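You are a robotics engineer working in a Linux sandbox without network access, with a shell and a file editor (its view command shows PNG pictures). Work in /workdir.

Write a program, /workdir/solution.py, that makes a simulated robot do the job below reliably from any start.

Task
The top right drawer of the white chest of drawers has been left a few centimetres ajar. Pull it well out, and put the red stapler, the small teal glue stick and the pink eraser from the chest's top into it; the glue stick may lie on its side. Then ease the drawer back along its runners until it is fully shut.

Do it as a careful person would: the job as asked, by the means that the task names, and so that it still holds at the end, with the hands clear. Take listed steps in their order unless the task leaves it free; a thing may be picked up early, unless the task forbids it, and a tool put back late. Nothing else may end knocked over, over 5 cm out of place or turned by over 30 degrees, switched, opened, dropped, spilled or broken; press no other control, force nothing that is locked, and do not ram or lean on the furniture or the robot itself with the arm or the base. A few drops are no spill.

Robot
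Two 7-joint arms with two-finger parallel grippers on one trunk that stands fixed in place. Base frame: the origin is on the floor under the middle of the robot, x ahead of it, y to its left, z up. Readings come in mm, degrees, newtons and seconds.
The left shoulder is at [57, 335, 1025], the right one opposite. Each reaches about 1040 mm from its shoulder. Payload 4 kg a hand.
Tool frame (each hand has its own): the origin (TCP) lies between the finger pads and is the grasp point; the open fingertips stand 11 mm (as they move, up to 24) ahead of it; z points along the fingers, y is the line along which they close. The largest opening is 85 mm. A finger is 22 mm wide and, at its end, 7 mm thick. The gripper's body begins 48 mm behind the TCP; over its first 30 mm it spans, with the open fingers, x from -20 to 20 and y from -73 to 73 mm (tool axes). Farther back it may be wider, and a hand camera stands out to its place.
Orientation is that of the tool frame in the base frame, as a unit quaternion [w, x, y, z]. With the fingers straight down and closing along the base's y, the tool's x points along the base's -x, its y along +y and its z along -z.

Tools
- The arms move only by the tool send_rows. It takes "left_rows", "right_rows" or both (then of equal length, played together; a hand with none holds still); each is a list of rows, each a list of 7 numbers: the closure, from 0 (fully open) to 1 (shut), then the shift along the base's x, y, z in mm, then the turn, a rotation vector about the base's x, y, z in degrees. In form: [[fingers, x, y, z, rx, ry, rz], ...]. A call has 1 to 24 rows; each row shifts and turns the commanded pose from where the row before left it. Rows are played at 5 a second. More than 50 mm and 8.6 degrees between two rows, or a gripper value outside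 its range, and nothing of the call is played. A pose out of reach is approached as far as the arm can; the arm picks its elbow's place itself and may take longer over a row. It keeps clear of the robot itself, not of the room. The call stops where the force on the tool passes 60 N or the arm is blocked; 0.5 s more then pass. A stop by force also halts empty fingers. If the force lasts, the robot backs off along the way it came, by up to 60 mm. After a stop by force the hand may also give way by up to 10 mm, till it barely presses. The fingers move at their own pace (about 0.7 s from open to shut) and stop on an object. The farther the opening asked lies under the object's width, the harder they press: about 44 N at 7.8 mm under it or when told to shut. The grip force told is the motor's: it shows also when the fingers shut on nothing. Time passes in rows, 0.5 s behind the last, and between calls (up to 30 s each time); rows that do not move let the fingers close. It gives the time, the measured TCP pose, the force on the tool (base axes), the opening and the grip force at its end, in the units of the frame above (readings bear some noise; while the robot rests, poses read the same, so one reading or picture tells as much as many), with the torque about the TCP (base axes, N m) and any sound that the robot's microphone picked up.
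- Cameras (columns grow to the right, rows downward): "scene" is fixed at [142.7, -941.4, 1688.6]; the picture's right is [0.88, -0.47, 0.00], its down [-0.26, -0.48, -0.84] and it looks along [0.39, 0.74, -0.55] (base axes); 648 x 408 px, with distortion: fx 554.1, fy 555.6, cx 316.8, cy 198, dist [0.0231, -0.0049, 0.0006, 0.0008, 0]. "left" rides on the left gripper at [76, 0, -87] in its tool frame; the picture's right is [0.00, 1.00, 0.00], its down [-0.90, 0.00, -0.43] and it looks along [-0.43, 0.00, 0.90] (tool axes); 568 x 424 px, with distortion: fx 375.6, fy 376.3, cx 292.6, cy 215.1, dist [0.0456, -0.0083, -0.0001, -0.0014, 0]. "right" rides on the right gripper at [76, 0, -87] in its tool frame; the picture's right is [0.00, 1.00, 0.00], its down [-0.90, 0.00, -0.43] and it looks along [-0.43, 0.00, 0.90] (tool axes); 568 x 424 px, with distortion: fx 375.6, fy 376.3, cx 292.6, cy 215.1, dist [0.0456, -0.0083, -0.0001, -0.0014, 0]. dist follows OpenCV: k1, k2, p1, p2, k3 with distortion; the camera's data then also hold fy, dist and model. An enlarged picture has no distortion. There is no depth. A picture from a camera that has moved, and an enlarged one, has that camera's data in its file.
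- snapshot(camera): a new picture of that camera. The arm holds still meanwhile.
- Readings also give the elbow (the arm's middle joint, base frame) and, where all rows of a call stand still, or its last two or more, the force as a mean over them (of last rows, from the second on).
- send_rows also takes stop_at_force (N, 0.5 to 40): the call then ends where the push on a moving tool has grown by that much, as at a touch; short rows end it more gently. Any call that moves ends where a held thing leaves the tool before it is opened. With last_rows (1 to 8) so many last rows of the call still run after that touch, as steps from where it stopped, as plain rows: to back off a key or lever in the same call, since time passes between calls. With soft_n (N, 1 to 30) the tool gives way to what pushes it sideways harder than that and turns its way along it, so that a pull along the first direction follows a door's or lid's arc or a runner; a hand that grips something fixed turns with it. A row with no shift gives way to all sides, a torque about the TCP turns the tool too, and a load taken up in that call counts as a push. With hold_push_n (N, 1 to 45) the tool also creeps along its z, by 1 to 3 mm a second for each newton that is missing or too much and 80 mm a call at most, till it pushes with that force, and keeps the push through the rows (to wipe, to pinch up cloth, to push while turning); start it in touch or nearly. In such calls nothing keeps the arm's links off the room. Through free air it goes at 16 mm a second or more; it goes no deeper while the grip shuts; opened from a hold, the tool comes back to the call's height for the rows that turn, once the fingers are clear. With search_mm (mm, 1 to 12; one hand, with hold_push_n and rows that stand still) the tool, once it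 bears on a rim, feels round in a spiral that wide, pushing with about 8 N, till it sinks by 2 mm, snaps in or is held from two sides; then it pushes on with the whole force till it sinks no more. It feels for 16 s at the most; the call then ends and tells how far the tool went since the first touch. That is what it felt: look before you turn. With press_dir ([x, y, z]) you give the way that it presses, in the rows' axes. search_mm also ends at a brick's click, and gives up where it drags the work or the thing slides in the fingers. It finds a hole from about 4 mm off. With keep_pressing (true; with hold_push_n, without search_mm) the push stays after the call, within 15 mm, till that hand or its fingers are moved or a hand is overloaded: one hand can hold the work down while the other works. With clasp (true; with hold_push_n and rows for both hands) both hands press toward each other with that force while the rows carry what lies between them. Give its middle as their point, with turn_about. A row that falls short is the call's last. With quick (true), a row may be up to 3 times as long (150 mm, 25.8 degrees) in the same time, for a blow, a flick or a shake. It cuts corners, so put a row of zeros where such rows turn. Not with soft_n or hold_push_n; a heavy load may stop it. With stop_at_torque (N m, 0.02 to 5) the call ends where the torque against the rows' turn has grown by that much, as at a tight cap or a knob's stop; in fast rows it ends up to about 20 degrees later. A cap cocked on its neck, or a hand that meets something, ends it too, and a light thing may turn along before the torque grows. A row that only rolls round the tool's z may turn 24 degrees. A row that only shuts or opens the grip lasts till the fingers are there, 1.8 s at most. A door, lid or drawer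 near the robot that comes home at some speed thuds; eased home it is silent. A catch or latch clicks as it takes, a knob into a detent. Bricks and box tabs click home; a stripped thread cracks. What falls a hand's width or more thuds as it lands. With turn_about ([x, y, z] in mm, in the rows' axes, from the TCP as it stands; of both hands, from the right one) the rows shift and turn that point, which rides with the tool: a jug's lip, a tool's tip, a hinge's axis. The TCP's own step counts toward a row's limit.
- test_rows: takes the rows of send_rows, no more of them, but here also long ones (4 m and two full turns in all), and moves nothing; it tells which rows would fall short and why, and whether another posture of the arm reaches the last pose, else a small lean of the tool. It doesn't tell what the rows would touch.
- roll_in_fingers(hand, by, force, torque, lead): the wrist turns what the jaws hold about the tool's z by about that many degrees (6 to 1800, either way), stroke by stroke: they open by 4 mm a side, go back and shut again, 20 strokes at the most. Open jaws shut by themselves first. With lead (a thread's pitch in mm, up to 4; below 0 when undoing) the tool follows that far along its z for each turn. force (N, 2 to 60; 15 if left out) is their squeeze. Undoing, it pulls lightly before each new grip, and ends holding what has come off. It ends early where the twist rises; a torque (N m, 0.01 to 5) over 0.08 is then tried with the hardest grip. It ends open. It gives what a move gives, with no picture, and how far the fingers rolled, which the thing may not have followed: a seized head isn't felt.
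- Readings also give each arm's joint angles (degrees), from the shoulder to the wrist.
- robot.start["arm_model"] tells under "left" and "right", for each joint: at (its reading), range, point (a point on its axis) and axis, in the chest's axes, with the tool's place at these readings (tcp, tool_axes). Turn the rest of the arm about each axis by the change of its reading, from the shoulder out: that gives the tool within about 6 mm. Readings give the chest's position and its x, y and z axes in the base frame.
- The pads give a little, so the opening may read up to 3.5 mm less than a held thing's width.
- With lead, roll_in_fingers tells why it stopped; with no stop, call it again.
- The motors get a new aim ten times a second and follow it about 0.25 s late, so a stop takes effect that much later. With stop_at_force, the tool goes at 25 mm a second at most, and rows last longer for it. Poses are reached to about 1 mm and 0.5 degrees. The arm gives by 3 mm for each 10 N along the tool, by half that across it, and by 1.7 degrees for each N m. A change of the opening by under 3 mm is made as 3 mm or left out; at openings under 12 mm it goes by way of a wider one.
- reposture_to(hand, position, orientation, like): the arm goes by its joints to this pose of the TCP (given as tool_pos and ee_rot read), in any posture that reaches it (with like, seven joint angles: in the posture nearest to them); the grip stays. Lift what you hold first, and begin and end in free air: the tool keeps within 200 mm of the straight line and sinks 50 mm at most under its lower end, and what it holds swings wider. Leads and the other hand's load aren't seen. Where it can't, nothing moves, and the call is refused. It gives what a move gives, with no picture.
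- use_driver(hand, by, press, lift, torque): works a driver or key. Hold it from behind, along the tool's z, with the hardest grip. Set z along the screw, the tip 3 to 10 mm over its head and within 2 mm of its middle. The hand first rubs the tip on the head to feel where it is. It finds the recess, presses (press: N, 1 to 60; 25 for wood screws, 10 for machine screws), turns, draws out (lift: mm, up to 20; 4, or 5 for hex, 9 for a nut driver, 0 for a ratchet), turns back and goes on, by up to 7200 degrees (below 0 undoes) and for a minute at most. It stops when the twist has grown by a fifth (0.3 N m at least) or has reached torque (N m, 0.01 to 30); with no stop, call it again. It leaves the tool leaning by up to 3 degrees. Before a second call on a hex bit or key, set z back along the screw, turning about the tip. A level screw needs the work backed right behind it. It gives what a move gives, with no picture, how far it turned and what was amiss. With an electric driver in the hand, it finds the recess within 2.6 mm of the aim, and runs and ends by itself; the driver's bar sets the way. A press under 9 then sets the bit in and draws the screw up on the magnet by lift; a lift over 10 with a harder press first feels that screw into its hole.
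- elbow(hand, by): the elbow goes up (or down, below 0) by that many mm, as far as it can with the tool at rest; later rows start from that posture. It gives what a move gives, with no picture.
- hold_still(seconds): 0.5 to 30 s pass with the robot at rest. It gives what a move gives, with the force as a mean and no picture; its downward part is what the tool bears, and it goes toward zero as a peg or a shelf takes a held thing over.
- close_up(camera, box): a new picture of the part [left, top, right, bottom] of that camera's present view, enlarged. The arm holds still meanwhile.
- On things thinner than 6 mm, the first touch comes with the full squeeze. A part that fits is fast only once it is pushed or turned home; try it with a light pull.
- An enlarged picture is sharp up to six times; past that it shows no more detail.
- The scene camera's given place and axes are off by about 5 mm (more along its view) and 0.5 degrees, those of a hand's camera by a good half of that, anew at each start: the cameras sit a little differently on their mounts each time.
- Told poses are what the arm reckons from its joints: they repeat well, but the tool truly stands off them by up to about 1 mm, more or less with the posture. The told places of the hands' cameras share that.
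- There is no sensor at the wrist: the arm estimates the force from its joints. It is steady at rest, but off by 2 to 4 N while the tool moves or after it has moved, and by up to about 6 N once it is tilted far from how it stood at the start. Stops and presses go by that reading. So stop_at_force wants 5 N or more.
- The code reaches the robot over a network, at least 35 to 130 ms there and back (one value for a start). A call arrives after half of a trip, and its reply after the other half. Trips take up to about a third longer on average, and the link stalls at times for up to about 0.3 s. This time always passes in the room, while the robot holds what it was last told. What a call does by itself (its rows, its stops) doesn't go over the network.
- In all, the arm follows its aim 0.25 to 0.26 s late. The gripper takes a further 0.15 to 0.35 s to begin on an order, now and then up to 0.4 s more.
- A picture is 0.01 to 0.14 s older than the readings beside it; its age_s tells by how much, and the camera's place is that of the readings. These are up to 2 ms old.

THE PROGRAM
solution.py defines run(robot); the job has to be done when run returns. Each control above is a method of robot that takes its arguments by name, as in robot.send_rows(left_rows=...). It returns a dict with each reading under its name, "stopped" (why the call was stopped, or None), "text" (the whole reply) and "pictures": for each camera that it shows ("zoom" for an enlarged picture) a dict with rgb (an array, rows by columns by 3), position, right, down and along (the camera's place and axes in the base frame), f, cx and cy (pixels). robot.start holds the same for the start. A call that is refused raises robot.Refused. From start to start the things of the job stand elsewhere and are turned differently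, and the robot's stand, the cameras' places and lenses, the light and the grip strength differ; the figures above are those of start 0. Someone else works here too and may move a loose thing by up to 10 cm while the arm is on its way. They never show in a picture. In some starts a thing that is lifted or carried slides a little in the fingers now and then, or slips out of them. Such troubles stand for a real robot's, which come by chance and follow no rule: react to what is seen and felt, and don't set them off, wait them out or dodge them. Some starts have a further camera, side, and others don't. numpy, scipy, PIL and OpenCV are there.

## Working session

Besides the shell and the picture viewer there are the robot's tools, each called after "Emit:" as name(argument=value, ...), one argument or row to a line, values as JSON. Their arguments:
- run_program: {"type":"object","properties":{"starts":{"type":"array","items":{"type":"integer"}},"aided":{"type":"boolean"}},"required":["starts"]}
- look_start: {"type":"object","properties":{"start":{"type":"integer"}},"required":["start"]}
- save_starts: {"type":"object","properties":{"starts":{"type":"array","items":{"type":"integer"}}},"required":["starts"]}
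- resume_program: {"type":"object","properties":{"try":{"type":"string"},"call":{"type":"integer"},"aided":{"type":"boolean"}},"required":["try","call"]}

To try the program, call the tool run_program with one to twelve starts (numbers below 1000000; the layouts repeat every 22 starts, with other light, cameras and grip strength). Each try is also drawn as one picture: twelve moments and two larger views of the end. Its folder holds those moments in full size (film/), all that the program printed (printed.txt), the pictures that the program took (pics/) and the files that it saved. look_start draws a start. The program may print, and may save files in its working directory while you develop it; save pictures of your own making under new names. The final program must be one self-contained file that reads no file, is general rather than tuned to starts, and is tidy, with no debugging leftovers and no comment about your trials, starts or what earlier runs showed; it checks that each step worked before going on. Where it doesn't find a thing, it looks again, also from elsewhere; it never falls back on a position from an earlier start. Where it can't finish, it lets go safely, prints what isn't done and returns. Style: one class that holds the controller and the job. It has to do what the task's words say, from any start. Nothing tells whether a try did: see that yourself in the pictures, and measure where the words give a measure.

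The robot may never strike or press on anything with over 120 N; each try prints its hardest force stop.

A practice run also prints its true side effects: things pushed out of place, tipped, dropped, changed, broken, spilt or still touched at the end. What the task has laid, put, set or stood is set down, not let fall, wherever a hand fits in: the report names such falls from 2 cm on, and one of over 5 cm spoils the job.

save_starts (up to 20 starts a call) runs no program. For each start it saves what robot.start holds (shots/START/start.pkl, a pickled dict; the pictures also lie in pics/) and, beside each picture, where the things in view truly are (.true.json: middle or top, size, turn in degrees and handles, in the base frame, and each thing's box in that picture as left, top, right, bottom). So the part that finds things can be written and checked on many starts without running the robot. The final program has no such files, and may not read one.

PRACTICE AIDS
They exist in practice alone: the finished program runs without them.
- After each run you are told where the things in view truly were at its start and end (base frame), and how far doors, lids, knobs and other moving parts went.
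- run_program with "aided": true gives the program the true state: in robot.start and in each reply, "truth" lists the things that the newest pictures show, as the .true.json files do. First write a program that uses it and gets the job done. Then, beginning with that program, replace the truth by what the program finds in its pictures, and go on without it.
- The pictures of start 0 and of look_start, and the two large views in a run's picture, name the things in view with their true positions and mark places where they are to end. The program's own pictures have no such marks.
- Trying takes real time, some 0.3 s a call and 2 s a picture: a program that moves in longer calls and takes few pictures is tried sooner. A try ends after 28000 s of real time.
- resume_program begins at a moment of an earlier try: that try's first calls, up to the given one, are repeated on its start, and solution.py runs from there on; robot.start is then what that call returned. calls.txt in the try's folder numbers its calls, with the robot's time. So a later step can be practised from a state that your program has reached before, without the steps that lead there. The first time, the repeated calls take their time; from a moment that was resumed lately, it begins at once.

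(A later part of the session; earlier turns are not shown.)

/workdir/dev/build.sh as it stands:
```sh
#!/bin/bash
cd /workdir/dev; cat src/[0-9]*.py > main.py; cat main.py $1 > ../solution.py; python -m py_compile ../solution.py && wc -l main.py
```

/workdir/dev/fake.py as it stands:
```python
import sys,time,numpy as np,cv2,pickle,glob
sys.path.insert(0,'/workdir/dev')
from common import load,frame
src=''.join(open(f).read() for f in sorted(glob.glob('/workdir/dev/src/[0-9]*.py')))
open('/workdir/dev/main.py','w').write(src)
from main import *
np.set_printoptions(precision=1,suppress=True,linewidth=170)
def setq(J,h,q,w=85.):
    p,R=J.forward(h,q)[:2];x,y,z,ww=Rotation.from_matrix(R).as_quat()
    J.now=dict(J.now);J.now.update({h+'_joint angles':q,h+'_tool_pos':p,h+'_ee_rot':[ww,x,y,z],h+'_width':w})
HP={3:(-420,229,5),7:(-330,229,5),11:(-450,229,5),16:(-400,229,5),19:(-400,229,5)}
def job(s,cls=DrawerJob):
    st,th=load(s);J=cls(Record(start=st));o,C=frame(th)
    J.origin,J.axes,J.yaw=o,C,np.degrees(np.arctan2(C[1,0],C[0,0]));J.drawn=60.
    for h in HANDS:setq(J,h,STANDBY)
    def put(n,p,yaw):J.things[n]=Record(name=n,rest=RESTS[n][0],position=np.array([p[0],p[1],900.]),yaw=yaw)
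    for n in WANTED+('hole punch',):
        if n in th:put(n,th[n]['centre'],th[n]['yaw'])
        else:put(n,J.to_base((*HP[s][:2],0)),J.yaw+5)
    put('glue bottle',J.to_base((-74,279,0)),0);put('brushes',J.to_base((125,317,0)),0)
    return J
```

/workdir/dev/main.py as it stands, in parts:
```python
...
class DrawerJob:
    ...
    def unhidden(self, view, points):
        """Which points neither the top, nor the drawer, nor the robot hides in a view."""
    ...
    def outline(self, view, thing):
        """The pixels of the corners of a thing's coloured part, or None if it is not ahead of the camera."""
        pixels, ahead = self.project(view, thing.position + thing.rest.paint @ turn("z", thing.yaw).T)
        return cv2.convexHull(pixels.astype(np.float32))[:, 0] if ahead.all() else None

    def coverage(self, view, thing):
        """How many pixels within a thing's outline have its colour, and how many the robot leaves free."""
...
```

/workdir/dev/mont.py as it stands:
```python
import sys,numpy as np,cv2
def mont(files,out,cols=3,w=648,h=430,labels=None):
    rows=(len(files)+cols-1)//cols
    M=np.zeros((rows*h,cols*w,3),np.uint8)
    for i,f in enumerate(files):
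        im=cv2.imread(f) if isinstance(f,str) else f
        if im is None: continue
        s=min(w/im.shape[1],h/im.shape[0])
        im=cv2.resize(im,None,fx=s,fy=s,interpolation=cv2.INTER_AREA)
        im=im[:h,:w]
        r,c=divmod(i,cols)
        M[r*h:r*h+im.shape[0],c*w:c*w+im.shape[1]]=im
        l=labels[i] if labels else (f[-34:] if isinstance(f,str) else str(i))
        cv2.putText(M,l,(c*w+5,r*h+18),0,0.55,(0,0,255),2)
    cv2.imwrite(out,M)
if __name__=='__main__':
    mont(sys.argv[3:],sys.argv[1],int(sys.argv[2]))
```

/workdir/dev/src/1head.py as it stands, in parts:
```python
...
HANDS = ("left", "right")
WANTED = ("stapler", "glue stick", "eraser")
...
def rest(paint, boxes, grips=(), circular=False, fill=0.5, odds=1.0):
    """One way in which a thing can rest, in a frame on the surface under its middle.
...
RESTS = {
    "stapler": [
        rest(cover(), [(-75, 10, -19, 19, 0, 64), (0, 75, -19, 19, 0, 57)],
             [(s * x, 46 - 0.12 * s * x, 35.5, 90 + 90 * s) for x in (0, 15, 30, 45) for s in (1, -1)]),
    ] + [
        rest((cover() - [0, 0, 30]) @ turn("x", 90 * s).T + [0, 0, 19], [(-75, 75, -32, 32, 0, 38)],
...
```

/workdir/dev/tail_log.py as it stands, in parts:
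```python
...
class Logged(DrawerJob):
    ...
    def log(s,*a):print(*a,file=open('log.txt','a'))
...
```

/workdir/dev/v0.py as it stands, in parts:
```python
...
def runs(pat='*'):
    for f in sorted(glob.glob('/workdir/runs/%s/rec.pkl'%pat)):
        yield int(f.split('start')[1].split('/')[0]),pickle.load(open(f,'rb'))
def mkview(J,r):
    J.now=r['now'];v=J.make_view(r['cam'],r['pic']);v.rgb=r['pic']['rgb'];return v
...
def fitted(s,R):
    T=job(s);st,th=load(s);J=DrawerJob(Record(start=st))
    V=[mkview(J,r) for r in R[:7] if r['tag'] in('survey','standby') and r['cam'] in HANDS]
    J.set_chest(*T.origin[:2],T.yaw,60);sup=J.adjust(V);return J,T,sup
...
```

Emit:
run_program(
  starts=[2,3,4,5,6,11,12,18,21],
  aided=true,
)

```text
start 2: the program ran to its end; ended at 339 s after 156 calls; force stops 0; side effects: none; picture: runs/011_start2/film.png
truly, at the start (base frame, mm): top right craft chest drawer middle [772.0, 73.0, 768.0], slid to 60.0 (shut 0.0, open 343.0); glue stick middle [818.0, 161.0, 948.0], turned -50.0 degrees; stapler middle [899.0, 58.0, 916.0], turned -37.0 degrees; eraser middle [668.0, 144.0, 906.0], turned 22.0 degrees; hole punch lever middle [611.0, 469.0, 958.0], turned to -0.0 degrees (shut 0.0, open 16.0); hole punch middle [618.0, 477.0, 919.0], turned -40.0 degrees; glue bottle middle [827.0, 234.0, 987.0], turned -37.0 degrees
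truly, at the end (base frame, mm): top right craft chest drawer middle [814.0, 116.0, 768.0], slid to 0.0 (shut 0.0, open 343.0); glue stick middle [736.0, 209.0, 779.0], turned -6.0 degrees; stapler middle [927.0, 91.0, 746.0], turned -30.0 degrees; eraser middle [786.0, 88.0, 736.0], turned 0.0 degrees; hole punch lever middle [611.0, 469.0, 958.0], turned to -0.0 degrees (shut 0.0, open 16.0)
truly, parts that move: top right craft chest drawer slides from 0 (shut) to 343 (open) mm: 60 at the start, 0 to 303.6 on the way, 0 at the end; hole punch lever turns from 0 (shut) to 16 (open) degrees: -0 at the start, -0 to -0 on the way, -0 at the end; stapler arm turns from 0 (shut) to 9 (open) degrees: -0 at the start, -0 to -0 on the way, -0 at the end; second right craft chest drawer slides from 0 (shut) to 343 (open) mm: 0 at the start, 0 to 0 on the way, 0 at the end; top left craft chest drawer slides from 0 (shut) to 343 (open) mm: 0 at the start, 0 to 0 on the way, 0 at the end
The drawer is shut.

start 3: the program ran to its end; ended at 316 s after 156 calls; force stops 0; side effects: none; picture: runs/011_start3/film.png
truly, at the start (base frame, mm): top right craft chest drawer middle [842.0, 144.0, 768.0], slid to 60.0 (shut 0.0, open 343.0); glue stick middle [735.0, 456.0, 948.0], turned -174.0 degrees; top right craft chest drawer inside top [884.0, 185.0, 730.0], turned -45.0 degrees; stapler middle [923.0, 24.0, 916.0], turned 146.0 degrees; eraser middle [803.0, 356.0, 906.0], turned 67.0 degrees
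truly, at the end (base frame, mm): top right craft chest drawer middle [885.0, 186.0, 768.0], slid to 0.0 (shut 0.0, open 343.0); glue stick middle [841.0, 311.0, 779.0], turned 168.0 degrees; stapler middle [997.0, 173.0, 746.0], turned 150.0 degrees; eraser middle [832.0, 186.0, 736.0], turned 30.0 degrees; hole punch lever middle [541.0, 575.0, 958.0], turned to -0.0 degrees (shut 0.0, open 16.0)
truly, parts that move: top right craft chest drawer slides from 0 (shut) to 343 (open) mm: 60 at the start, 0 to 303 on the way, 0 at the end; hole punch lever turns from 0 (shut) to 16 (open) degrees: -0 at the start, -0 to -0 on the way, -0 at the end; stapler arm turns from 0 (shut) to 9 (open) degrees: -0 at the start, -0 to -0 on the way, -0 at the end; second right craft chest drawer slides from 0 (shut) to 343 (open) mm: 0 at the start, 0 to 0 on the way, 0 at the end; top left craft chest drawer slides from 0 (shut) to 343 (open) mm: 0 at the start, 0 to 0 on the way, 0 at the end; second left craft chest drawer slides from 0 (shut) to 343 (open) mm: 0 at the start, 0 to 0 on the way, 0 at the end
The drawer is shut.

start 4: the program ran to its end; ended at 470 s after 232 calls; force stops 0; side effects: none; picture: runs/011_start4/film.png
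truly, at the start (base frame, mm): top right craft chest drawer middle [807.0, 109.0, 768.0], slid to 60.0 (shut 0.0, open 343.0); glue stick middle [438.0, 463.0, 948.0], turned -22.0 degrees; top right craft chest drawer inside top [848.0, 150.0, 730.0], turned -45.0 degrees; stapler middle [766.0, 166.0, 916.0], turned 143.0 degrees; eraser middle [664.0, 340.0, 906.0], turned 120.0 degrees; hole punch lever middle [478.0, 568.0, 958.0], turned to -0.0 degrees (shut 0.0, open 16.0); hole punch middle [485.0, 576.0, 919.0], turned -40.0 degrees
truly, at the end (base frame, mm): top right craft chest drawer middle [849.0, 151.0, 768.0], slid to -0.0 (shut 0.0, open 343.0); glue stick middle [739.0, 208.0, 779.0], turned -52.0 degrees; stapler middle [834.0, 246.0, 746.0], turned 150.0 degrees; eraser middle [884.0, 129.0, 736.0], turned -105.0 degrees; hole punch lever middle [478.0, 568.0, 958.0], turned to -0.0 degrees (shut 0.0, open 16.0)
truly, parts that move: top right craft chest drawer slides from 0 (shut) to 343 (open) mm: 60 at the start, -0 to 302.1 on the way, -0 at the end; hole punch lever turns from 0 (shut) to 16 (open) degrees: -0 at the start, -0 to -0 on the way, -0 at the end; stapler arm turns from 0 (shut) to 9 (open) degrees: -0 at the start, -0 to -0 on the way, -0 at the end; second right craft chest drawer slides from 0 (shut) to 343 (open) mm: 0 at the start, 0 to 0 on the way, 0 at the end; top left craft chest drawer slides from 0 (shut) to 343 (open) mm: 0 at the start, 0 to 0 on the way, 0 at the end; second left craft chest drawer slides from 0 (shut) to 343 (open) mm: 0 at the start, 0 to 0 on the way, 0 at the end
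TOUCH 5 125.3
    227.6 left [-165.  104.  963.] F [ 0.  1. -2.] w 0.0 {} stopped in row 6 (left hand): the held thing left the tool; the commanded pose is now the measured one []
LOST eraser 227.6
    275.1 left [  -0. -151.  865.] F [-1.  3. -1.] w 0.0 {} stopped in row 5 (left hand): the held thing left the tool; the commanded pose is now the measured one ['heard: thud']
LOST eraser 275.1
PICK eraser 730.0 False 317.1
The drawer is shut.

start 5: the program ran to its end; ended at 331 s after 158 calls; force stops 0; side effects: none; picture: runs/011_start5/film.png
truly, at the start (base frame, mm): top right craft chest drawer middle [736.0, 108.0, 768.0], slid to 60.0 (shut 0.0, open 343.0); glue stick middle [452.0, 351.0, 948.0], turned -120.0 degrees; stapler middle [827.0, -65.0, 916.0], turned 152.0 degrees; eraser middle [707.0, 311.0, 906.0], turned -85.0 degrees; hole punch lever middle [562.0, 413.0, 958.0], turned to -0.0 degrees (shut 0.0, open 16.0); stapler arm middle [826.0, -64.0, 941.0], turned to -0.0 degrees (shut 0.0, open 9.0); hole punch middle [569.0, 421.0, 919.0], turned -40.0 degrees
truly, at the end (base frame, mm): top right craft chest drawer middle [779.0, 151.0, 768.0], slid to 0.0 (shut 0.0, open 343.0); glue stick middle [736.0, 275.0, 779.0], turned -135.0 degrees; stapler middle [890.0, 125.0, 746.0], turned 150.0 degrees; eraser middle [725.0, 152.0, 736.0], turned -150.0 degrees; hole punch lever middle [562.0, 413.0, 958.0], turned to -0.0 degrees (shut 0.0, open 16.0)
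truly, parts that move: top right craft chest drawer slides from 0 (shut) to 343 (open) mm: 60 at the start, 0 to 303.7 on the way, 0 at the end; hole punch lever turns from 0 (shut) to 16 (open) degrees: -0 at the start, -0 to -0 on the way, -0 at the end; stapler arm turns from 0 (shut) to 9 (open) degrees: -0 at the start, -0 to -0 on the way, -0 at the end; second right craft chest drawer slides from 0 (shut) to 343 (open) mm: 0 at the start, 0 to 0 on the way, 0 at the end; top left craft chest drawer slides from 0 (shut) to 343 (open) mm: 0 at the start, 0 to 0 on the way, 0 at the end; second left craft chest drawer slides from 0 (shut) to 343 (open) mm: 0 at the start, 0 to 0 on the way, 0 at the end
The drawer is shut.

start 6: the program ran to its end; ended at 305 s after 156 calls; force stops 0; side effects: none; picture: runs/011_start6/film.png
truly, at the start (base frame, mm): top right craft chest drawer middle [807.0, 38.0, 768.0], slid to 60.0 (shut 0.0, open 343.0); glue stick middle [780.0, 116.0, 948.0], turned 119.0 degrees; top right craft chest drawer inside top [848.0, 80.0, 730.0], turned -45.0 degrees; stapler middle [703.0, 33.0, 916.0], turned 145.0 degrees; eraser middle [545.0, 219.0, 906.0], turned 142.0 degrees; hole punch lever middle [528.0, 447.0, 958.0], turned to -0.0 degrees (shut 0.0, open 16.0); stapler arm middle [702.0, 34.0, 941.0], turned to -0.0 degrees (shut 0.0, open 9.0); hole punch middle [535.0, 455.0, 919.0], turned -40.0 degrees; top left craft chest drawer middle [504.0, 425.0, 768.0], slid to 0.0 (shut 0.0, open 343.0)
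truly, at the end (base frame, mm): top right craft chest drawer middle [849.0, 80.0, 768.0], slid to 0.0 (shut 0.0, open 343.0); glue stick middle [886.0, 59.0, 779.0], turned 105.0 degrees; stapler middle [835.0, 177.0, 746.0], turned 150.0 degrees; eraser middle [796.0, 83.0, 736.0], turned 105.0 degrees; hole punch lever middle [528.0, 447.0, 958.0], turned to -0.0 degrees (shut 0.0, open 16.0)
truly, parts that move: top right craft chest drawer slides from 0 (shut) to 343 (open) mm: 60 at the start, 0 to 303.2 on the way, 0 at the end; hole punch lever turns from 0 (shut) to 16 (open) degrees: -0 at the start, -0 to -0 on the way, -0 at the end; stapler arm turns from 0 (shut) to 9 (open) degrees: -0 at the start, -0 to -0 on the way, -0 at the end; top left craft chest drawer slides from 0 (shut) to 343 (open) mm: 0 at the start, 0 to 0 on the way, 0 at the end; second right craft chest drawer slides from 0 (shut) to 343 (open) mm: 0 at the start, 0 to 0 on the way, 0 at the end; second left craft chest drawer slides from 0 (shut) to 343 (open) mm: 0 at the start, 0 to 0 on the way, 0 at the end
The drawer is shut.

start 11: the program ran to its end; ended at 326 s after 156 calls; force stops 0; side effects: none; picture: runs/011_start11/film.png
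truly, at the start (base frame, mm): top right craft chest drawer middle [772.0, 73.0, 768.0], slid to 60.0 (shut 0.0, open 343.0); glue stick middle [383.0, 337.0, 948.0], turned -133.0 degrees; stapler middle [784.0, 77.0, 916.0], turned -146.0 degrees; eraser middle [694.0, 211.0, 906.0], turned -58.0 degrees
truly, at the end (base frame, mm): top right craft chest drawer middle [814.0, 116.0, 768.0], slid to 0.0 (shut 0.0, open 343.0); hole punch lever middle [468.0, 507.0, 958.0], turned to -0.0 degrees (shut 0.0, open 16.0)
truly, parts that move: top right craft chest drawer slides from 0 (shut) to 343 (open) mm: 60 at the start, 0 to 303.3 on the way, 0 at the end; hole punch lever turns from 0 (shut) to 16 (open) degrees: -0 at the start, -0 to -0 on the way, -0 at the end; stapler arm turns from 0 (shut) to 9 (open) degrees: -0 at the start, -0 to -0 on the way, -0 at the end; second right craft chest drawer slides from 0 (shut) to 343 (open) mm: 0 at the start, 0 to 0 on the way, 0 at the end; top left craft chest drawer slides from 0 (shut) to 343 (open) mm: 0 at the start, 0 to 0 on the way, 0 at the end; second left craft chest drawer slides from 0 (shut) to 343 (open) mm: 0 at the start, 0 to 0 on the way, 0 at the end
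TOUCH 6 123.5
The drawer is shut.

start 12: the program ran to its end; ended at 411 s after 200 calls; force stops 0; side effects: none; picture: runs/011_start12/film.png
truly, at the start (base frame, mm): top right craft chest drawer middle [842.0, 73.0, 768.0], slid to 60.0 (shut 0.0, open 343.0); glue stick middle [670.0, 574.0, 948.0], turned -60.0 degrees; top right craft chest drawer inside top [884.0, 115.0, 730.0], turned -45.0 degrees; stapler middle [815.0, 122.0, 916.0], turned 26.0 degrees; eraser middle [513.0, 426.0, 906.0], turned 132.0 degrees; hole punch lever middle [510.0, 537.0, 958.0], turned to -0.0 degrees (shut 0.0, open 16.0); hole punch middle [516.0, 544.0, 919.0], turned -40.0 degrees
truly, at the end (base frame, mm): top right craft chest drawer middle [885.0, 116.0, 768.0], slid to -0.0 (shut 0.0, open 343.0); glue stick middle [841.0, 236.0, 779.0], turned -75.0 degrees; stapler middle [938.0, 132.0, 746.0], turned 15.0 degrees; eraser middle [803.0, 145.0, 736.0], turned 90.0 degrees; hole punch lever middle [510.0, 537.0, 958.0], turned to -0.0 degrees (shut 0.0, open 16.0)
truly, parts that move: top right craft chest drawer slides from 0 (shut) to 343 (open) mm: 60 at the start, -0 to 301 on the way, -0 at the end; hole punch lever turns from 0 (shut) to 16 (open) degrees: -0 at the start, -0 to -0 on the way, -0 at the end; stapler arm turns from 0 (shut) to 9 (open) degrees: -0 at the start, -0 to -0 on the way, -0 at the end; second right craft chest drawer slides from 0 (shut) to 343 (open) mm: 0 at the start, 0 to 0 on the way, 0 at the end; top left craft chest drawer slides from 0 (shut) to 343 (open) mm: 0 at the start, 0 to 0 on the way, 0 at the end; second left craft chest drawer slides from 0 (shut) to 343 (open) mm: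 0 at the start, 0 to 0 on the way, 0 at the end
SIGHT eraser inf 223.6
PICK eraser 730.0 False 225.6
SIGHT eraser inf 265.6
PICK eraser 730.0 False 265.6
The drawer is shut.

start 18: the program ran to its end; ended at 355 s after 158 calls; force stops 0; side effects: none; picture: runs/011_start18/film.png
truly, at the start (base frame, mm): top right craft chest drawer middle [444.0, 597.0, 768.0], slid to 60.0 (shut 0.0, open 343.0); glue stick middle [542.0, 558.0, 948.0], turned 113.0 degrees; top right craft chest drawer inside top [444.0, 656.0, 730.0], turned 0.0 degrees; stapler middle [535.0, 636.0, 916.0], turned -22.0 degrees; eraser middle [501.0, 733.0, 906.0], turned -90.0 degrees; hole punch lever middle [153.0, 690.0, 958.0], turned to -0.0 degrees (shut 0.0, open 16.0); glue bottle middle [370.0, 750.0, 987.0], turned 8.0 degrees; stapler arm middle [536.0, 635.0, 941.0], turned to -0.0 degrees (shut 0.0, open 9.0); hole punch middle [152.0, 700.0, 919.0], turned 5.0 degrees
truly, at the end (base frame, mm): top right craft chest drawer middle [444.0, 657.0, 768.0], slid to 0.0 (shut 0.0, open 343.0); glue stick middle [524.0, 620.0, 779.0], turned 83.0 degrees; stapler middle [538.0, 709.0, 746.0], turned -15.0 degrees; eraser middle [323.0, 760.0, 736.0], turned -60.0 degrees
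truly, parts that move: top right craft chest drawer slides from 0 (shut) to 343 (open) mm: 60 at the start, 0 to 300.8 on the way, 0 at the end; hole punch lever turns from 0 (shut) to 16 (open) degrees: -0 at the start, -0 to -0 on the way, -0 at the end; stapler arm turns from 0 (shut) to 9 (open) degrees: -0 at the start, -0 to -0 on the way, -0 at the end; second right craft chest drawer slides from 0 (shut) to 343 (open) mm: 0 at the start, 0 to 0 on the way, 0 at the end; top left craft chest drawer slides from 0 (shut) to 343 (open) mm: 0 at the start, 0 to 0 on the way, 0 at the end
The drawer is shut.

start 21: the program ran to its end; ended at 505 s after 258 calls; force stops 0; side effects: none; picture: runs/011_start21/film.png
truly, at the start (base frame, mm): top right craft chest drawer middle [736.0, 109.0, 768.0], slid to 60.0 (shut 0.0, open 343.0); glue stick middle [474.0, 348.0, 948.0], turned 141.0 degrees; stapler middle [658.0, 362.0, 916.0], turned -29.0 degrees; eraser middle [611.0, 122.0, 906.0], turned 126.0 degrees; hole punch lever middle [429.0, 546.0, 958.0], turned to -0.0 degrees (shut 0.0, open 16.0); stapler arm middle [659.0, 361.0, 941.0], turned to -0.0 degrees (shut 0.0, open 9.0); hole punch middle [436.0, 554.0, 919.0], turned -40.0 degrees; top left craft chest drawer middle [434.0, 496.0, 768.0], slid to 0.0 (shut 0.0, open 343.0); glue bottle middle [792.0, 269.0, 987.0], turned -37.0 degrees
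truly, at the end (base frame, mm): top right craft chest drawer middle [779.0, 151.0, 768.0], slid to -0.0 (shut 0.0, open 343.0); hole punch lever middle [429.0, 546.0, 958.0], turned to -0.0 degrees (shut 0.0, open 16.0)
truly, parts that move: top right craft chest drawer slides from 0 (shut) to 343 (open) mm: 60 at the start, -0 to 304.9 on the way, -0 at the end; hole punch lever turns from 0 (shut) to 16 (open) degrees: -0 at the start, -0 to -0 on the way, -0 at the end; stapler arm turns from 0 (shut) to 9 (open) degrees: -0 at the start, -0 to -0 on the way, -0 at the end; top left craft chest drawer slides from 0 (shut) to 343 (open) mm: 0 at the start, 0 to 0 on the way, 0 at the end; second right craft chest drawer slides from 0 (shut) to 343 (open) mm: 0 at the start, 0 to 0 on the way, 0 at the end; second left craft chest drawer slides from 0 (shut) to 343 (open) mm: 0 at the start, 0 to 0 on the way, 0 at the end
    119.3 left [-175.  133.  982.] F [ 2.  2. -0.] w 0.0 {} stopped in row 6 (left hand): the held thing left the tool; the commanded pose is now the measured one []
LOST stapler 119.3
SIGHT stapler 55 157.5
PICK stapler 730.0 False 159.6
    201.1 left [-144.   60.  983.] F [ 1.  1. -0.] w 0.0 {} stopped in row 6 (left hand): the held thing left the tool; the commanded pose is now the measured one []
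LOST stapler 201.1
    357.7 left [  80. -155.  962.] F [ 1.  2. -1.] w 0.0 {} stopped in row 11 (left hand): the held thing left the tool; the commanded pose is now the measured one ['heard: thud']
LOST eraser 357.7
OFF eraser 0 3 [   8. -177.  730.] [   5. -177.  740.] tilt 90 383.5
TOUCH 33 414.8
TOUCH 32 416.1
TOUCH 32 417.4
OFF eraser 0 3 [ 125. -102.  730.] [ 122. -102.  740.] tilt 90 446.5
The drawer is shut.
```

```bash
cd /workdir/runs; f(){ sed 's/hole p\[.*//; s/stopped in row.*asked.*\[/[/; s/the commanded pose is now the measured one//' $1 | cut -c1-170; }; for s in 4 21; do echo == $s; f 011_start$s/log.txt | sed -n '/^pick/,$p' | grep -v "sighted [01]\.\|elbow" | head -50; done; echo == 12;  f 011_start12/log.txt | grep -A4 "pick eraser"
```

```text
== 4
pick stapler 730.0 cost 1.7 left [ 0.  0. 46.] tilt 24 axis 180 skew 0 t 100.2
  w 35.2 True
    125.3 left [-80. -59. 781.] F [ 0.  2. -3.] w 35.2 {'stop_at_force': 7} []
    touch 4.8 False
    126.9 left [-79. -58. 777.] F [-1.  2. -1.] w 35.2 {'stop_at_force': 7} []
    touch 0.7 False
survey 153.5 303.0 302.1 staple[-78. -60. 730.] glue s[-513.  116.  900.] eraser[-266.  189.  900.] 
pick glue stick 730.0 cost 2.1 left [ 0  0 74] tilt 12 axis 0 skew 30 t 153.5
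  sighted 2.3
  w 24.4 True
    181.5 left [-119. -153.  807.] F [-1.  1. -1.] w 24.4 {'stop_at_force': 7} []
    touch 2.6 False
survey 207.3 303.0 302.1 staple[-78. -60. 730.] glue s[-118. -153.  730.] eraser[-266.  189.  900.] 
pick eraser 730.0 cost 2.7 left [ 0.  0. 28.] tilt 24 axis 180 skew 0 t 207.3
  w 18.4 True
    227.6 left [-165.  104.  963.] F [ 0.  1. -2.] w 0.0 {} stopped in row 6 (left hand): the held thing left the tool;  []
survey 251.0 301.5 302.1 staple[-79. -60. 730.] glue s[-119. -153.  730.] 
pick eraser 730.0 cost 2.6 left [ 0.  0. 28.] tilt 12 axis 180 skew 0 t 251.0
  w 18.4 True
    275.1 left [  -0. -151.  865.] F [-1.  3. -1.] w 0.0 {} stopped in row 5 (left hand): the held thing left the tool;  ['heard: thud']
survey 298.8 303.0 302.1 staple[-79. -60. 730.] glue s[-119. -153.  730.] 
pick eraser 730.0 cost 18.8 right [ 0.  0. 26.] tilt 0 axis 180 skew 0 t 298.8
  sighted 2.5
  w 64.4 False
survey 343.2 301.5 302.1 staple[-79. -60. 730.] glue s[-118. -153.  730.] 
pick eraser 730.0 cost 21.1 right [ 0.  0. 28.] tilt 12 axis 0 skew -16 t 343.2
  sighted 2.1
  w 18.4 True
    383.9 right [  39. -105.  758.] F [-0. -0.  2.] w 18.4 {'stop_at_force': 7} []
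    touch 0.3 False
survey 413.5 301.5 302.1 staple[-79. -60. 730.] glue s[-118. -153.  730.] 
slide (np.float64(7.4), {'hand': 'right', 'goal': 0, 'u': 30, 'pitch': 35, 'spin': 90, 'lean': 0})
    439.0 right [ 28. -29. 790.] F [-3. -8.  6.] w 11.2 {'soft_n': 12}  []
    439.8 right [ 28. -23. 790.] F [-3. -8.  5.] w 11.2 {'soft_n': 12}  []
    442.5 right [ 28.  -0. 790.] F [-3. -3.  4.] w 11.2 {'stop_at_force': 20} ['heard: click']
end 469.8 {'glue stick', 'eraser', 'stapler'} 0.0
== 21
pick stapler 730.0 cost 1.9 left [ 0.  0. 46.] tilt 12 axis 0 skew 0 t 100.5
  w 35.2 True
    119.3 left [-175.  133.  982.] F [ 2.  2. -0.] w 0.0 {} stopped in row 6 (left hand): the held thing left the tool;  []
survey 143.5 304.5 304.9 glue s[-356.  111.  900.] eraser[-98.  47. 900.] 
pick stapler 730.0 cost 1.9 left [ 0.  0. 46.] tilt 24 axis 0 skew 0 t 143.5
  sighted 55.3
  w 80.0 False
survey 182.8 304.5 304.9 glue s[-356.  110.  900.] eraser[-99.  48. 900.] 
pick stapler 730.0 cost 2.6 left [-15.   0.  48.] tilt 0 axis 0 skew -8 t 182.8
  w 35.5 True
    201.1 left [-144.   60.  983.] F [ 1.  1. -0.] w 0.0 {} stopped in row 6 (left hand): the held thing left the tool;  []
survey 225.6 304.5 304.9 glue s[-356.  110.  900.] eraser[-98.  48. 900.] 
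pick stapler 730.0 cost 3.0 left [-30.   0.  50.] tilt 36 axis 0 skew 0 t 225.6
  w 35.5 True
    249.9 left [-39. -59. 781.] F [-0.  1.  0.] w 35.5 {'stop_at_force': 7} []
    touch 1.0 False
survey 279.5 304.5 304.9 glue s[-356.  110.  900.] eraser[-99.  47. 900.] 
pick glue stick 730.0 cost 1.7 left [ 0  0 74] tilt 0 axis 0 skew 345 t 279.5
  w 24.3 True
    308.1 left [-160.  -59.  804.] F [ 0. -0.  1.] w 24.3 {'stop_at_force': 7} []
    touch 0.4 False
survey 335.7 306.0 304.9 glue s[-157.  -59.  730.] eraser[-99.  47. 900.] 
pick eraser 730.0 cost 2.1 left [ 0.  0. 28.] tilt 24 axis 180 skew 0 t 335.7
  w 18.4 True
    357.7 left [  80. -155.  962.] F [ 1.  2. -1.] w 0.0 {} stopped in row 11 (left hand): the held thing left the tool;  ['heard: thud']
survey 383.5 304.5 304.9 glue s[-158.  -60.  730.] 
pick eraser 730.0 cost 5.7 right [ 0.  0. 28.] tilt 24 axis 180 skew 8 t 383.5
  sighted 3.4
  sighted 2.7
  w 11.2 True
    414.8 right [ 120. -107.  791.] F [ 1.  0. -2.] w 11.2 {'stop_at_force': 7} []
    touch 32.8 False
    416.1 right [ 120. -106.  790.] F [ 2.  0. -1.] w 11.2 {'stop_at_force': 7} []
    touch 32.4 False
    417.4 right [ 120. -106.  790.] F [ 1.  1. -1.] w 11.2 {'stop_at_force': 7} []
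    touch 32.1 False
survey 446.5 304.5 304.9 glue s[-157.  -59.  730.] 
slide (np.float64(8.1), {'hand': 'left', 'goal': 0, 'u': -30, 'pitch': 35, 'spin': 90, 'lean': 0})
    472.9 left [-31. -39. 790.] F [ -5. -15.   2.] w 11.2 {'soft_n': 12}  []
    473.9 left [-30. -24. 790.] F [ -4. -15.   3.] w 11.2 {'soft_n': 12}  []
    477.1 left [-31.  -2. 790.] F [-2. -2.  0.] w 11.2 {'stop_at_force': 20} ['heard: click']
end 505.2 {'eraser', 'glue stick', 'stapler'} 0.0
== 12
pick eraser 730.0 cost 6.2 left [ 0.  0. 26.] tilt 12 axis 270 skew 8 t 209.1
  sighted 0.7
  sighted inf
  w 85.2 False
survey 248.2 301.5 301.0 staple[ 25. -65. 730.] glue s[-117.  -60.  730.] eraser[-536.  101.  900.] 
pick eraser 730.0 cost 8.4 right [ 0.  0. 25.] tilt 36 axis 270 skew 0 t 248.2
  sighted inf
  w 85.2 False
survey 290.5 300.0 301.0 staple[ 25. -65. 730.] glue s[-116.  -60.  730.] eraser[-536.  101.  900.] 
pick eraser 730.0 cost 8.8 left [ 0.  0. 26.] tilt 12 axis 270 skew 0 t 290.5
  sighted 0.8
  sighted 0.4
  w 41.5 True
    328.0 left [ -80. -151.  756.] F [-3. -1. -1.] w 41.5 {'stop_at_force': 7} []
```

```bash
cd /workdir/dev; grep -n " 41[0-9]\.[0-9] s\| 40[0-9]\.[0-9] s" ../runs/011_start21/calls.txt | tr '\n' ';'; cat > w2.py <<'E'
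from v0 import *
ims=[]
for s,pat,t0,t1 in((12,'011_start12',215,270),(21,'011_start21',390,410),(4,'011_start4',300,320)):
    R=next(runs(pat))[1]
    for r in R:
        if r['tag'].startswith('confirm') and t0<r['now']['clock']<t1:ims.append(r['pic']['rgb'][:,:,::-1]);print(s,r['cam'],r['now']['clock'])
mont(ims,'m1.png',3,426,318)
E
python w2.py
cat > tail_probe.py <<'E'

def run(robot):
    for c in robot.start['pictures'] or ('scene','left','right'):pass
    for c in ('scene','right'):robot.snapshot(camera=c)
    print(robot.start['text'][:900])
E
```

```text
205:205 403.2 s send_rows;206:206 403.4 s snapshot;207:207 405.0 s send_rows;208:208 406.0 s send_rows;209:209 411.7 s send_rows;210:210 413.3 s send_rows;211:211 414.8 s send_rows;212:212 416.1 s send_rows;213:213 417.4 s send_rows;214:214 418.6 s send_rows;12 left 217.8
12 left 223.6
12 right 265.6
21 right 397.6
21 right 403.2
4 right 317.1
```

View /workdir/dev/m1.png

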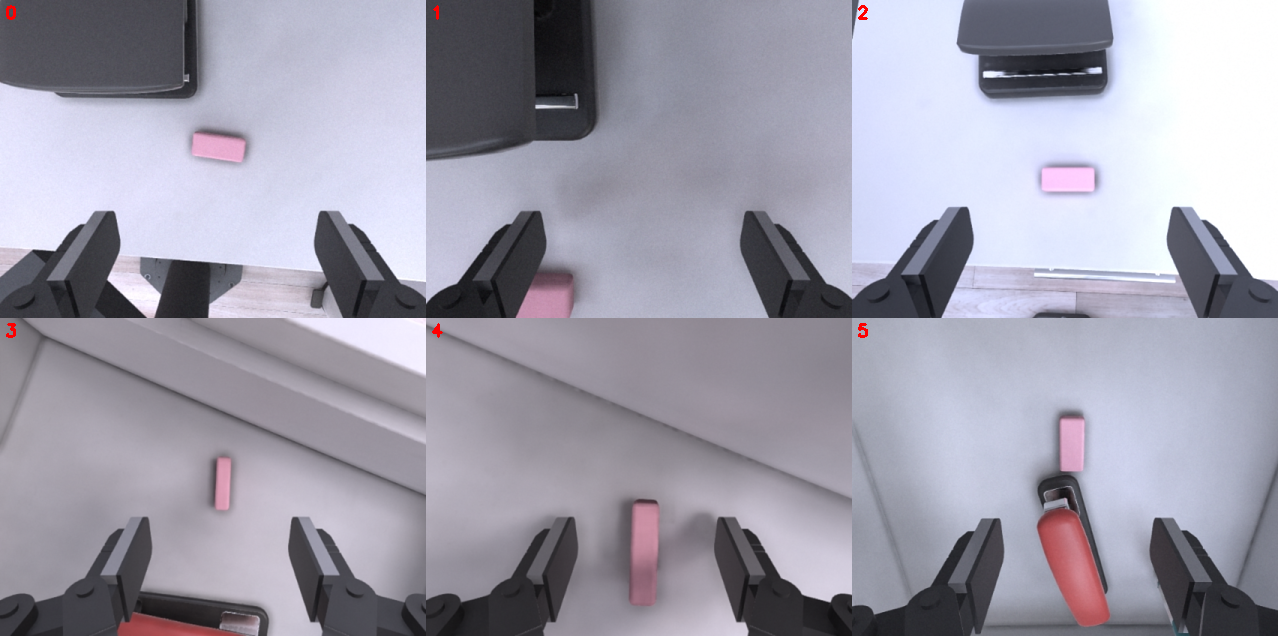

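```bash
cd /workdir/dev; cat > v7.py <<'E'
from v0 import *
np.set_printoptions(precision=2)
rows={n:[] for n in WANTED}
for s,R in runs(sys.argv[1] if len(sys.argv)>1 else '*'):
    J,T,sup=fitted(s,R)
    for i,r in enumerate(R):
        if r['cam'] not in HANDS:continue
        tr={t['name']:t for t in r['truth']}
        if not any(n in tr for n in WANTED):continue
        v=mkview(J,r);rgb=v.rgb.astype(float);g=rgb.mean(2);white=np.median(rgb[g>=np.median(g)],axis=0)
        for n in WANTED:
            if n not in tr or tr[n]['tilt']>5:continue
            t=Record(name=n,rest=RESTS[n][0],position=np.r_[tr[n]['centre'][:2],900 if tr[n]['centre'][2]>880 else 730],yaw=tr[n]['yaw']);c,f=J.coverage(v,t)
            if f<60 or f<.9*cv2.contourArea(J.outline(v,t)):continue
            px=J.outline(v,t).mean(0);col=cv2.getRectSubPix(v.rgb,(3,3),tuple(map(float,px))).reshape(-1,3).mean(0);L=np.log(col/white+.05)
            rows[n].append((c/f,s,i,r['cam'],int(t.position[2]),col.round(),white.round(),np.array([L[0]-L[1],L[2]-L[1],L.mean()]),cv2.getRectSubPix(v.rgb[:,:,::-1].copy(),(70,70),tuple(map(float,px)))))
ims=[]
for n,r in rows.items():
    r.sort(key=lambda x:x[0]);print(n,len(r),np.percentile([x[0] for x in r],[2,5,10,25,50]))
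    for x in r[:(10 if n=='eraser' else 5)]:print('  %.2f'%x[0],*x[1:-1]);ims.append(x[-1])
    A=np.array([x[-2] for x in r if x[0]>.5]);print(np.percentile(A,[0,2,50,98,100],axis=0).T)
mont(ims,'m1.png',10,140,140)
E
export OMP_NUM_THREADS=1 OPENBLAS_NUM_THREADS=1; python v7.py '01*'; ./build.sh tail_probe.py
```

```text
stapler 346 [0.   0.   0.   0.9  0.94]
  0.00 0 33 left 730 [188. 189. 200.] [213. 215. 229.] [ 0.   -0.01 -0.07]
  0.00 0 34 left 730 [189. 190. 201.] [195. 197. 213.] [ 0.   -0.02  0.01]
  0.00 0 35 left 730 [183. 184. 195.] [181. 183. 194.] [0.01 0.   0.06]
  0.00 0 36 right 730 [221. 211. 218.] [223. 215. 225.] [ 0.01 -0.01  0.03]
  0.00 0 37 right 730 [199. 190. 197.] [193. 184. 189.] [-0.    0.01  0.08]
[[ 0.45  0.64  0.69  0.74  0.76]
 [-0.08 -0.07 -0.03  0.02  0.04]
 [-0.89 -0.74 -0.6  -0.44 -0.15]]
glue stick 334 [0.   0.   0.   0.8  0.86]
  0.00 0 33 left 730 [70. 69. 73.] [213. 215. 229.] [ 0.03  0.   -0.99]
  0.00 0 34 left 730 [178. 180. 189.] [195. 197. 213.] [ 0.   -0.03 -0.05]
  0.00 0 35 left 730 [182. 183. 194.] [181. 183. 194.] [0.01 0.   0.05]
  0.00 0 36 right 730 [221. 212. 220.] [223. 215. 225.] [ 0.01 -0.01  0.03]
  0.00 0 37 right 730 [200. 193. 199.] [193. 184. 189.] [-0.01  0.    0.09]
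[[-0.67 -0.64 -0.51 -0.43 -0.41]
 [-0.03 -0.01  0.01  0.06  0.11]
 [-0.99 -0.89 -0.53 -0.3  -0.25]]
eraser 390 [0.   0.   0.   0.82 0.91]
  0.00 0 33 left 730 [200. 201. 213.] [213. 215. 229.] [ 0.   -0.01 -0.02]
  0.00 0 34 left 730 [195. 197. 208.] [195. 197. 213.] [-0.   -0.02  0.04]
  0.00 0 35 left 730 [192. 194. 206.] [181. 183. 194.] [-0.  -0.   0.1]
  0.00 0 36 right 730 [230. 222. 230.] [223. 215. 225.] [ 0.   -0.01  0.08]
  0.00 0 37 right 730 [212. 203. 212.] [193. 184. 189.] [-0.    0.02  0.15]
  0.00 1 33 left 730 [246. 241. 255.] [255. 254. 255.] [0.02 0.05 0.02]
  0.00 1 34 left 730 [243. 238. 255.] [250. 246. 255.] [0.   0.03 0.03]
  0.00 1 35 left 730 [240. 235. 255.] [226. 222. 241.] [0.  0.  0.1]
  0.00 1 36 right 730 [241. 238. 253.] [245. 242. 255.] [-0.    0.01  0.04]
  0.00 1 37 right 730 [215. 213. 233.] [213. 210. 229.] [-0.    0.    0.06]
[[ 0.11  0.14  0.24  0.29  0.3 ]
 [ 0.02  0.04  0.06  0.09  0.12]
 [-0.5  -0.23 -0.01  0.15  0.16]]
1114 main.py
```

View /workdir/dev/m1.png

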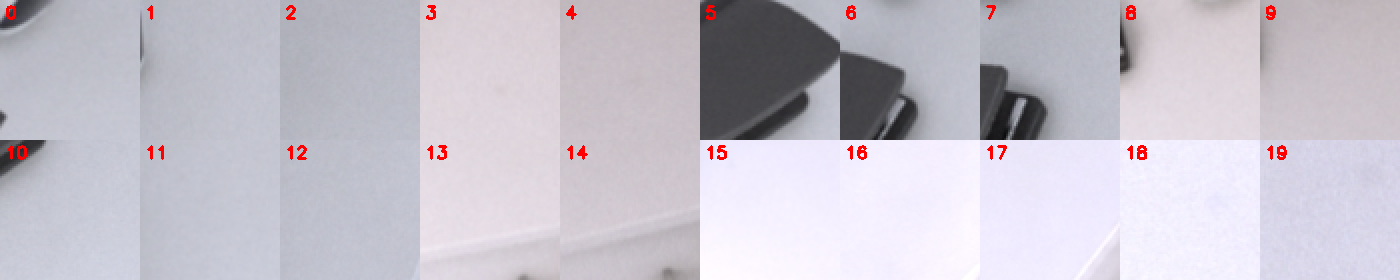

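Emit:
resume_program(
  try="011_start21",
  call=213,
  aided=true,
)

```text
start 21: the program ran to its end; ended at 418 s after 2 calls; force stops 0; side effects: eraser is still touched; picture: runs/012_start21/film.png
truly, at the start (base frame, mm): top right craft chest drawer middle [736.0, 109.0, 768.0], slid to 60.0 (shut 0.0, open 343.0); glue stick middle [474.0, 348.0, 948.0], turned 141.0 degrees; stapler middle [658.0, 362.0, 916.0], turned -29.0 degrees; eraser middle [611.0, 122.0, 906.0], turned 126.0 degrees; hole punch lever middle [429.0, 546.0, 958.0], turned to -0.0 degrees (shut 0.0, open 16.0); stapler arm middle [659.0, 361.0, 941.0], turned to -0.0 degrees (shut 0.0, open 9.0); hole punch middle [436.0, 554.0, 919.0], turned -40.0 degrees; top left craft chest drawer middle [434.0, 496.0, 768.0], slid to 0.0 (shut 0.0, open 343.0); glue bottle middle [792.0, 269.0, 987.0], turned -37.0 degrees
truly, at the end (base frame, mm): top right craft chest drawer middle [563.0, -65.0, 768.0], slid to 304.9 (shut 0.0, open 343.0); glue stick middle [493.0, 88.0, 779.0], turned 110.0 degrees; top right craft chest drawer inside top [605.0, -23.0, 730.0], turned -45.0 degrees; stapler middle [604.0, -12.0, 746.0], turned -30.0 degrees; eraser middle [652.0, -143.0, 751.0], turned 15.0 degrees; stapler arm middle [605.0, -13.0, 771.0], turned to -0.0 degrees (shut 0.0, open 9.0); second right craft chest drawer middle [778.0, 151.0, 581.0], slid to 0.0 (shut 0.0, open 343.0); hole punch lever middle [429.0, 546.0, 958.0], turned to -0.0 degrees (shut 0.0, open 16.0)
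truly, parts that move: top right craft chest drawer slides from 0 (shut) to 343 (open) mm: 60 at the start, 60 to 304.9 on the way, 304.9 at the end; hole punch lever turns from 0 (shut) to 16 (open) degrees: -0 at the start, -0 to -0 on the way, -0 at the end; stapler arm turns from 0 (shut) to 9 (open) degrees: -0 at the start, -0 to -0 on the way, -0 at the end; top left craft chest drawer slides from 0 (shut) to 343 (open) mm: 0 at the start, 0 to 0 on the way, 0 at the end; second right craft chest drawer slides from 0 (shut) to 343 (open) mm: 0 at the start, 0 to 0 on the way, 0 at the end; second left craft chest drawer slides from 0 (shut) to 343 (open) mm: 0 at the start, 0 to 0 on the way, 0 at the end
clock: 417.4
left_tool_pos: [457.0, 413.6, 1368.2]
left_ee_rot: [-0.052, 0.86, 0.091, 0.499]
left_contact_force: [3.3, -0.8, -1.2]
left_wrist_torque: [0.22, 0.38, 0.34]
left_width: 84.8
left_grasp_force: 0.2
left_joint angles: [-11.6, -22.1, 0.3, 92.2, 0.1, 49.8, -0.1]
left_elbow: [-96.2, 302.9, 1415.0]
right_tool_pos: [657.1, -142.1, 789.9]
right_ee_rot: [-0.029, 0.97, 0.126, 0.207]
right_contact_force: [1.3, -0.5, -0.9]
right_wrist_torque: [0.05, 0.07, 0.0]
right_width: 11.2
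right_grasp_force: 31.8
right_joint angles: [3.5, 48.9, -23.5, 94.5, 53.1, 22.3, -47.9]
right_elbow: [374.8, -317.1, 1303.1]
right joints allow a turn about the tool's z of: [230.0, -240.0]
chest position: [-0.1, 0.1, 1024.8]
chest axes: [[1.0, 0.0, 0.0], [0.0, 1.0, 0.0], [0.0, 0.0, 1.0]]
stopped in row 3 (right hand): the force on the tool changed by as much as was asked; the commanded pose now lies on the row's l
```

```bash
cd /workdir/dev; python - <<'E'
s=open('v7.py').read()
s=s.replace("            if f<60 or","            J.drawn=r['th']['top right craft chest drawer']['now']\n            if not J.unhidden(v,(t.position+[0,0,t.rest.paint[:,2].mean()])[None])[0]:continue\n            if f<60 or")
open('v7.py','w').write(s)
E
export OMP_NUM_THREADS=1 OPENBLAS_NUM_THREADS=1; python v7.py '01*'
```

```text
stapler 281 [0.89 0.9  0.91 0.92 0.94]
  0.62 11 26 left 730 [171.  86.  91.] [217. 212. 232.] [ 0.61 -0.03 -0.59]
  0.70 18 6 right 900 [190.  80.  74.] [230. 210. 205.] [ 0.71 -0.05 -0.62]
  0.70 18 11 right 900 [194.  84.  76.] [227. 207. 202.] [ 0.69 -0.06 -0.58]
  0.72 18 10 right 900 [171.  70.  67.] [233. 213. 210.] [ 0.72 -0.04 -0.74]
  0.74 18 5 right 900 [174.  74.  70.] [234. 214. 210.] [ 0.69 -0.03 -0.7 ]
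[[ 0.45  0.64  0.69  0.74  0.76]
 [-0.08 -0.07 -0.03  0.02  0.04]
 [-0.89 -0.74 -0.6  -0.44 -0.15]]
glue stick 271 [0.78 0.8  0.8  0.83 0.87]
  0.75 21 57 left 730 [ 92. 139. 151.] [214. 202. 221.] [-0.43 -0.01 -0.45]
  0.76 21 43 left 730 [ 95. 143. 156.] [220. 208. 226.] [-0.43  0.   -0.45]
  0.77 21 50 left 730 [ 94. 142. 155.] [218. 206. 224.] [-0.43  0.   -0.44]
  0.77 1 26 right 730 [ 81. 144. 159.] [237. 233. 253.] [-0.53  0.02 -0.58]
  0.77 1 27 right 730 [ 77. 137. 152.] [231. 227. 248.] [-0.53  0.01 -0.6 ]
[[-0.67 -0.64 -0.51 -0.43 -0.41]
 [-0.03 -0.01  0.01  0.06  0.11]
 [-0.99 -0.89 -0.53 -0.3  -0.25]]
eraser 330 [0.26 0.39 0.81 0.88 0.93]
  0.00 12 33 right 900 [254. 205. 254.] [240. 247. 255.] [0.23 0.17 0.01]
  0.02 5 10 right 900 [255. 214. 253.] [253. 249. 255.] [0.15 0.14 0.  ]
  0.16 1 3 left 900 [255. 207. 243.] [252. 247. 255.] [ 0.18  0.12 -0.02]
  0.19 21 10 right 900 [254. 219. 253.] [250. 244. 255.] [0.12 0.1  0.02]
  0.24 21 25 right 900 [254. 226. 254.] [225. 217. 234.] [0.08 0.04 0.13]
  0.24 21 32 right 900 [255. 226. 255.] [223. 215. 232.] [0.08 0.04 0.14]
  0.26 21 46 right 900 [255. 219. 253.] [218. 208. 225.] [0.1  0.06 0.15]
  0.26 18 10 right 900 [236. 162. 165.] [233. 213. 210.] [ 0.27  0.03 -0.11]
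  0.28 18 11 right 900 [219. 118. 117.] [227. 207. 202.] [ 0.49  0.01 -0.31]
  0.29 2 25 right 900 [254. 227. 254.] [225. 223. 242.] [0.1  0.03 0.11]
[[ 0.11  0.14  0.24  0.29  0.3 ]
 [ 0.02  0.04  0.06  0.09  0.12]
 [-0.5  -0.23 -0.01  0.15  0.16]]
```

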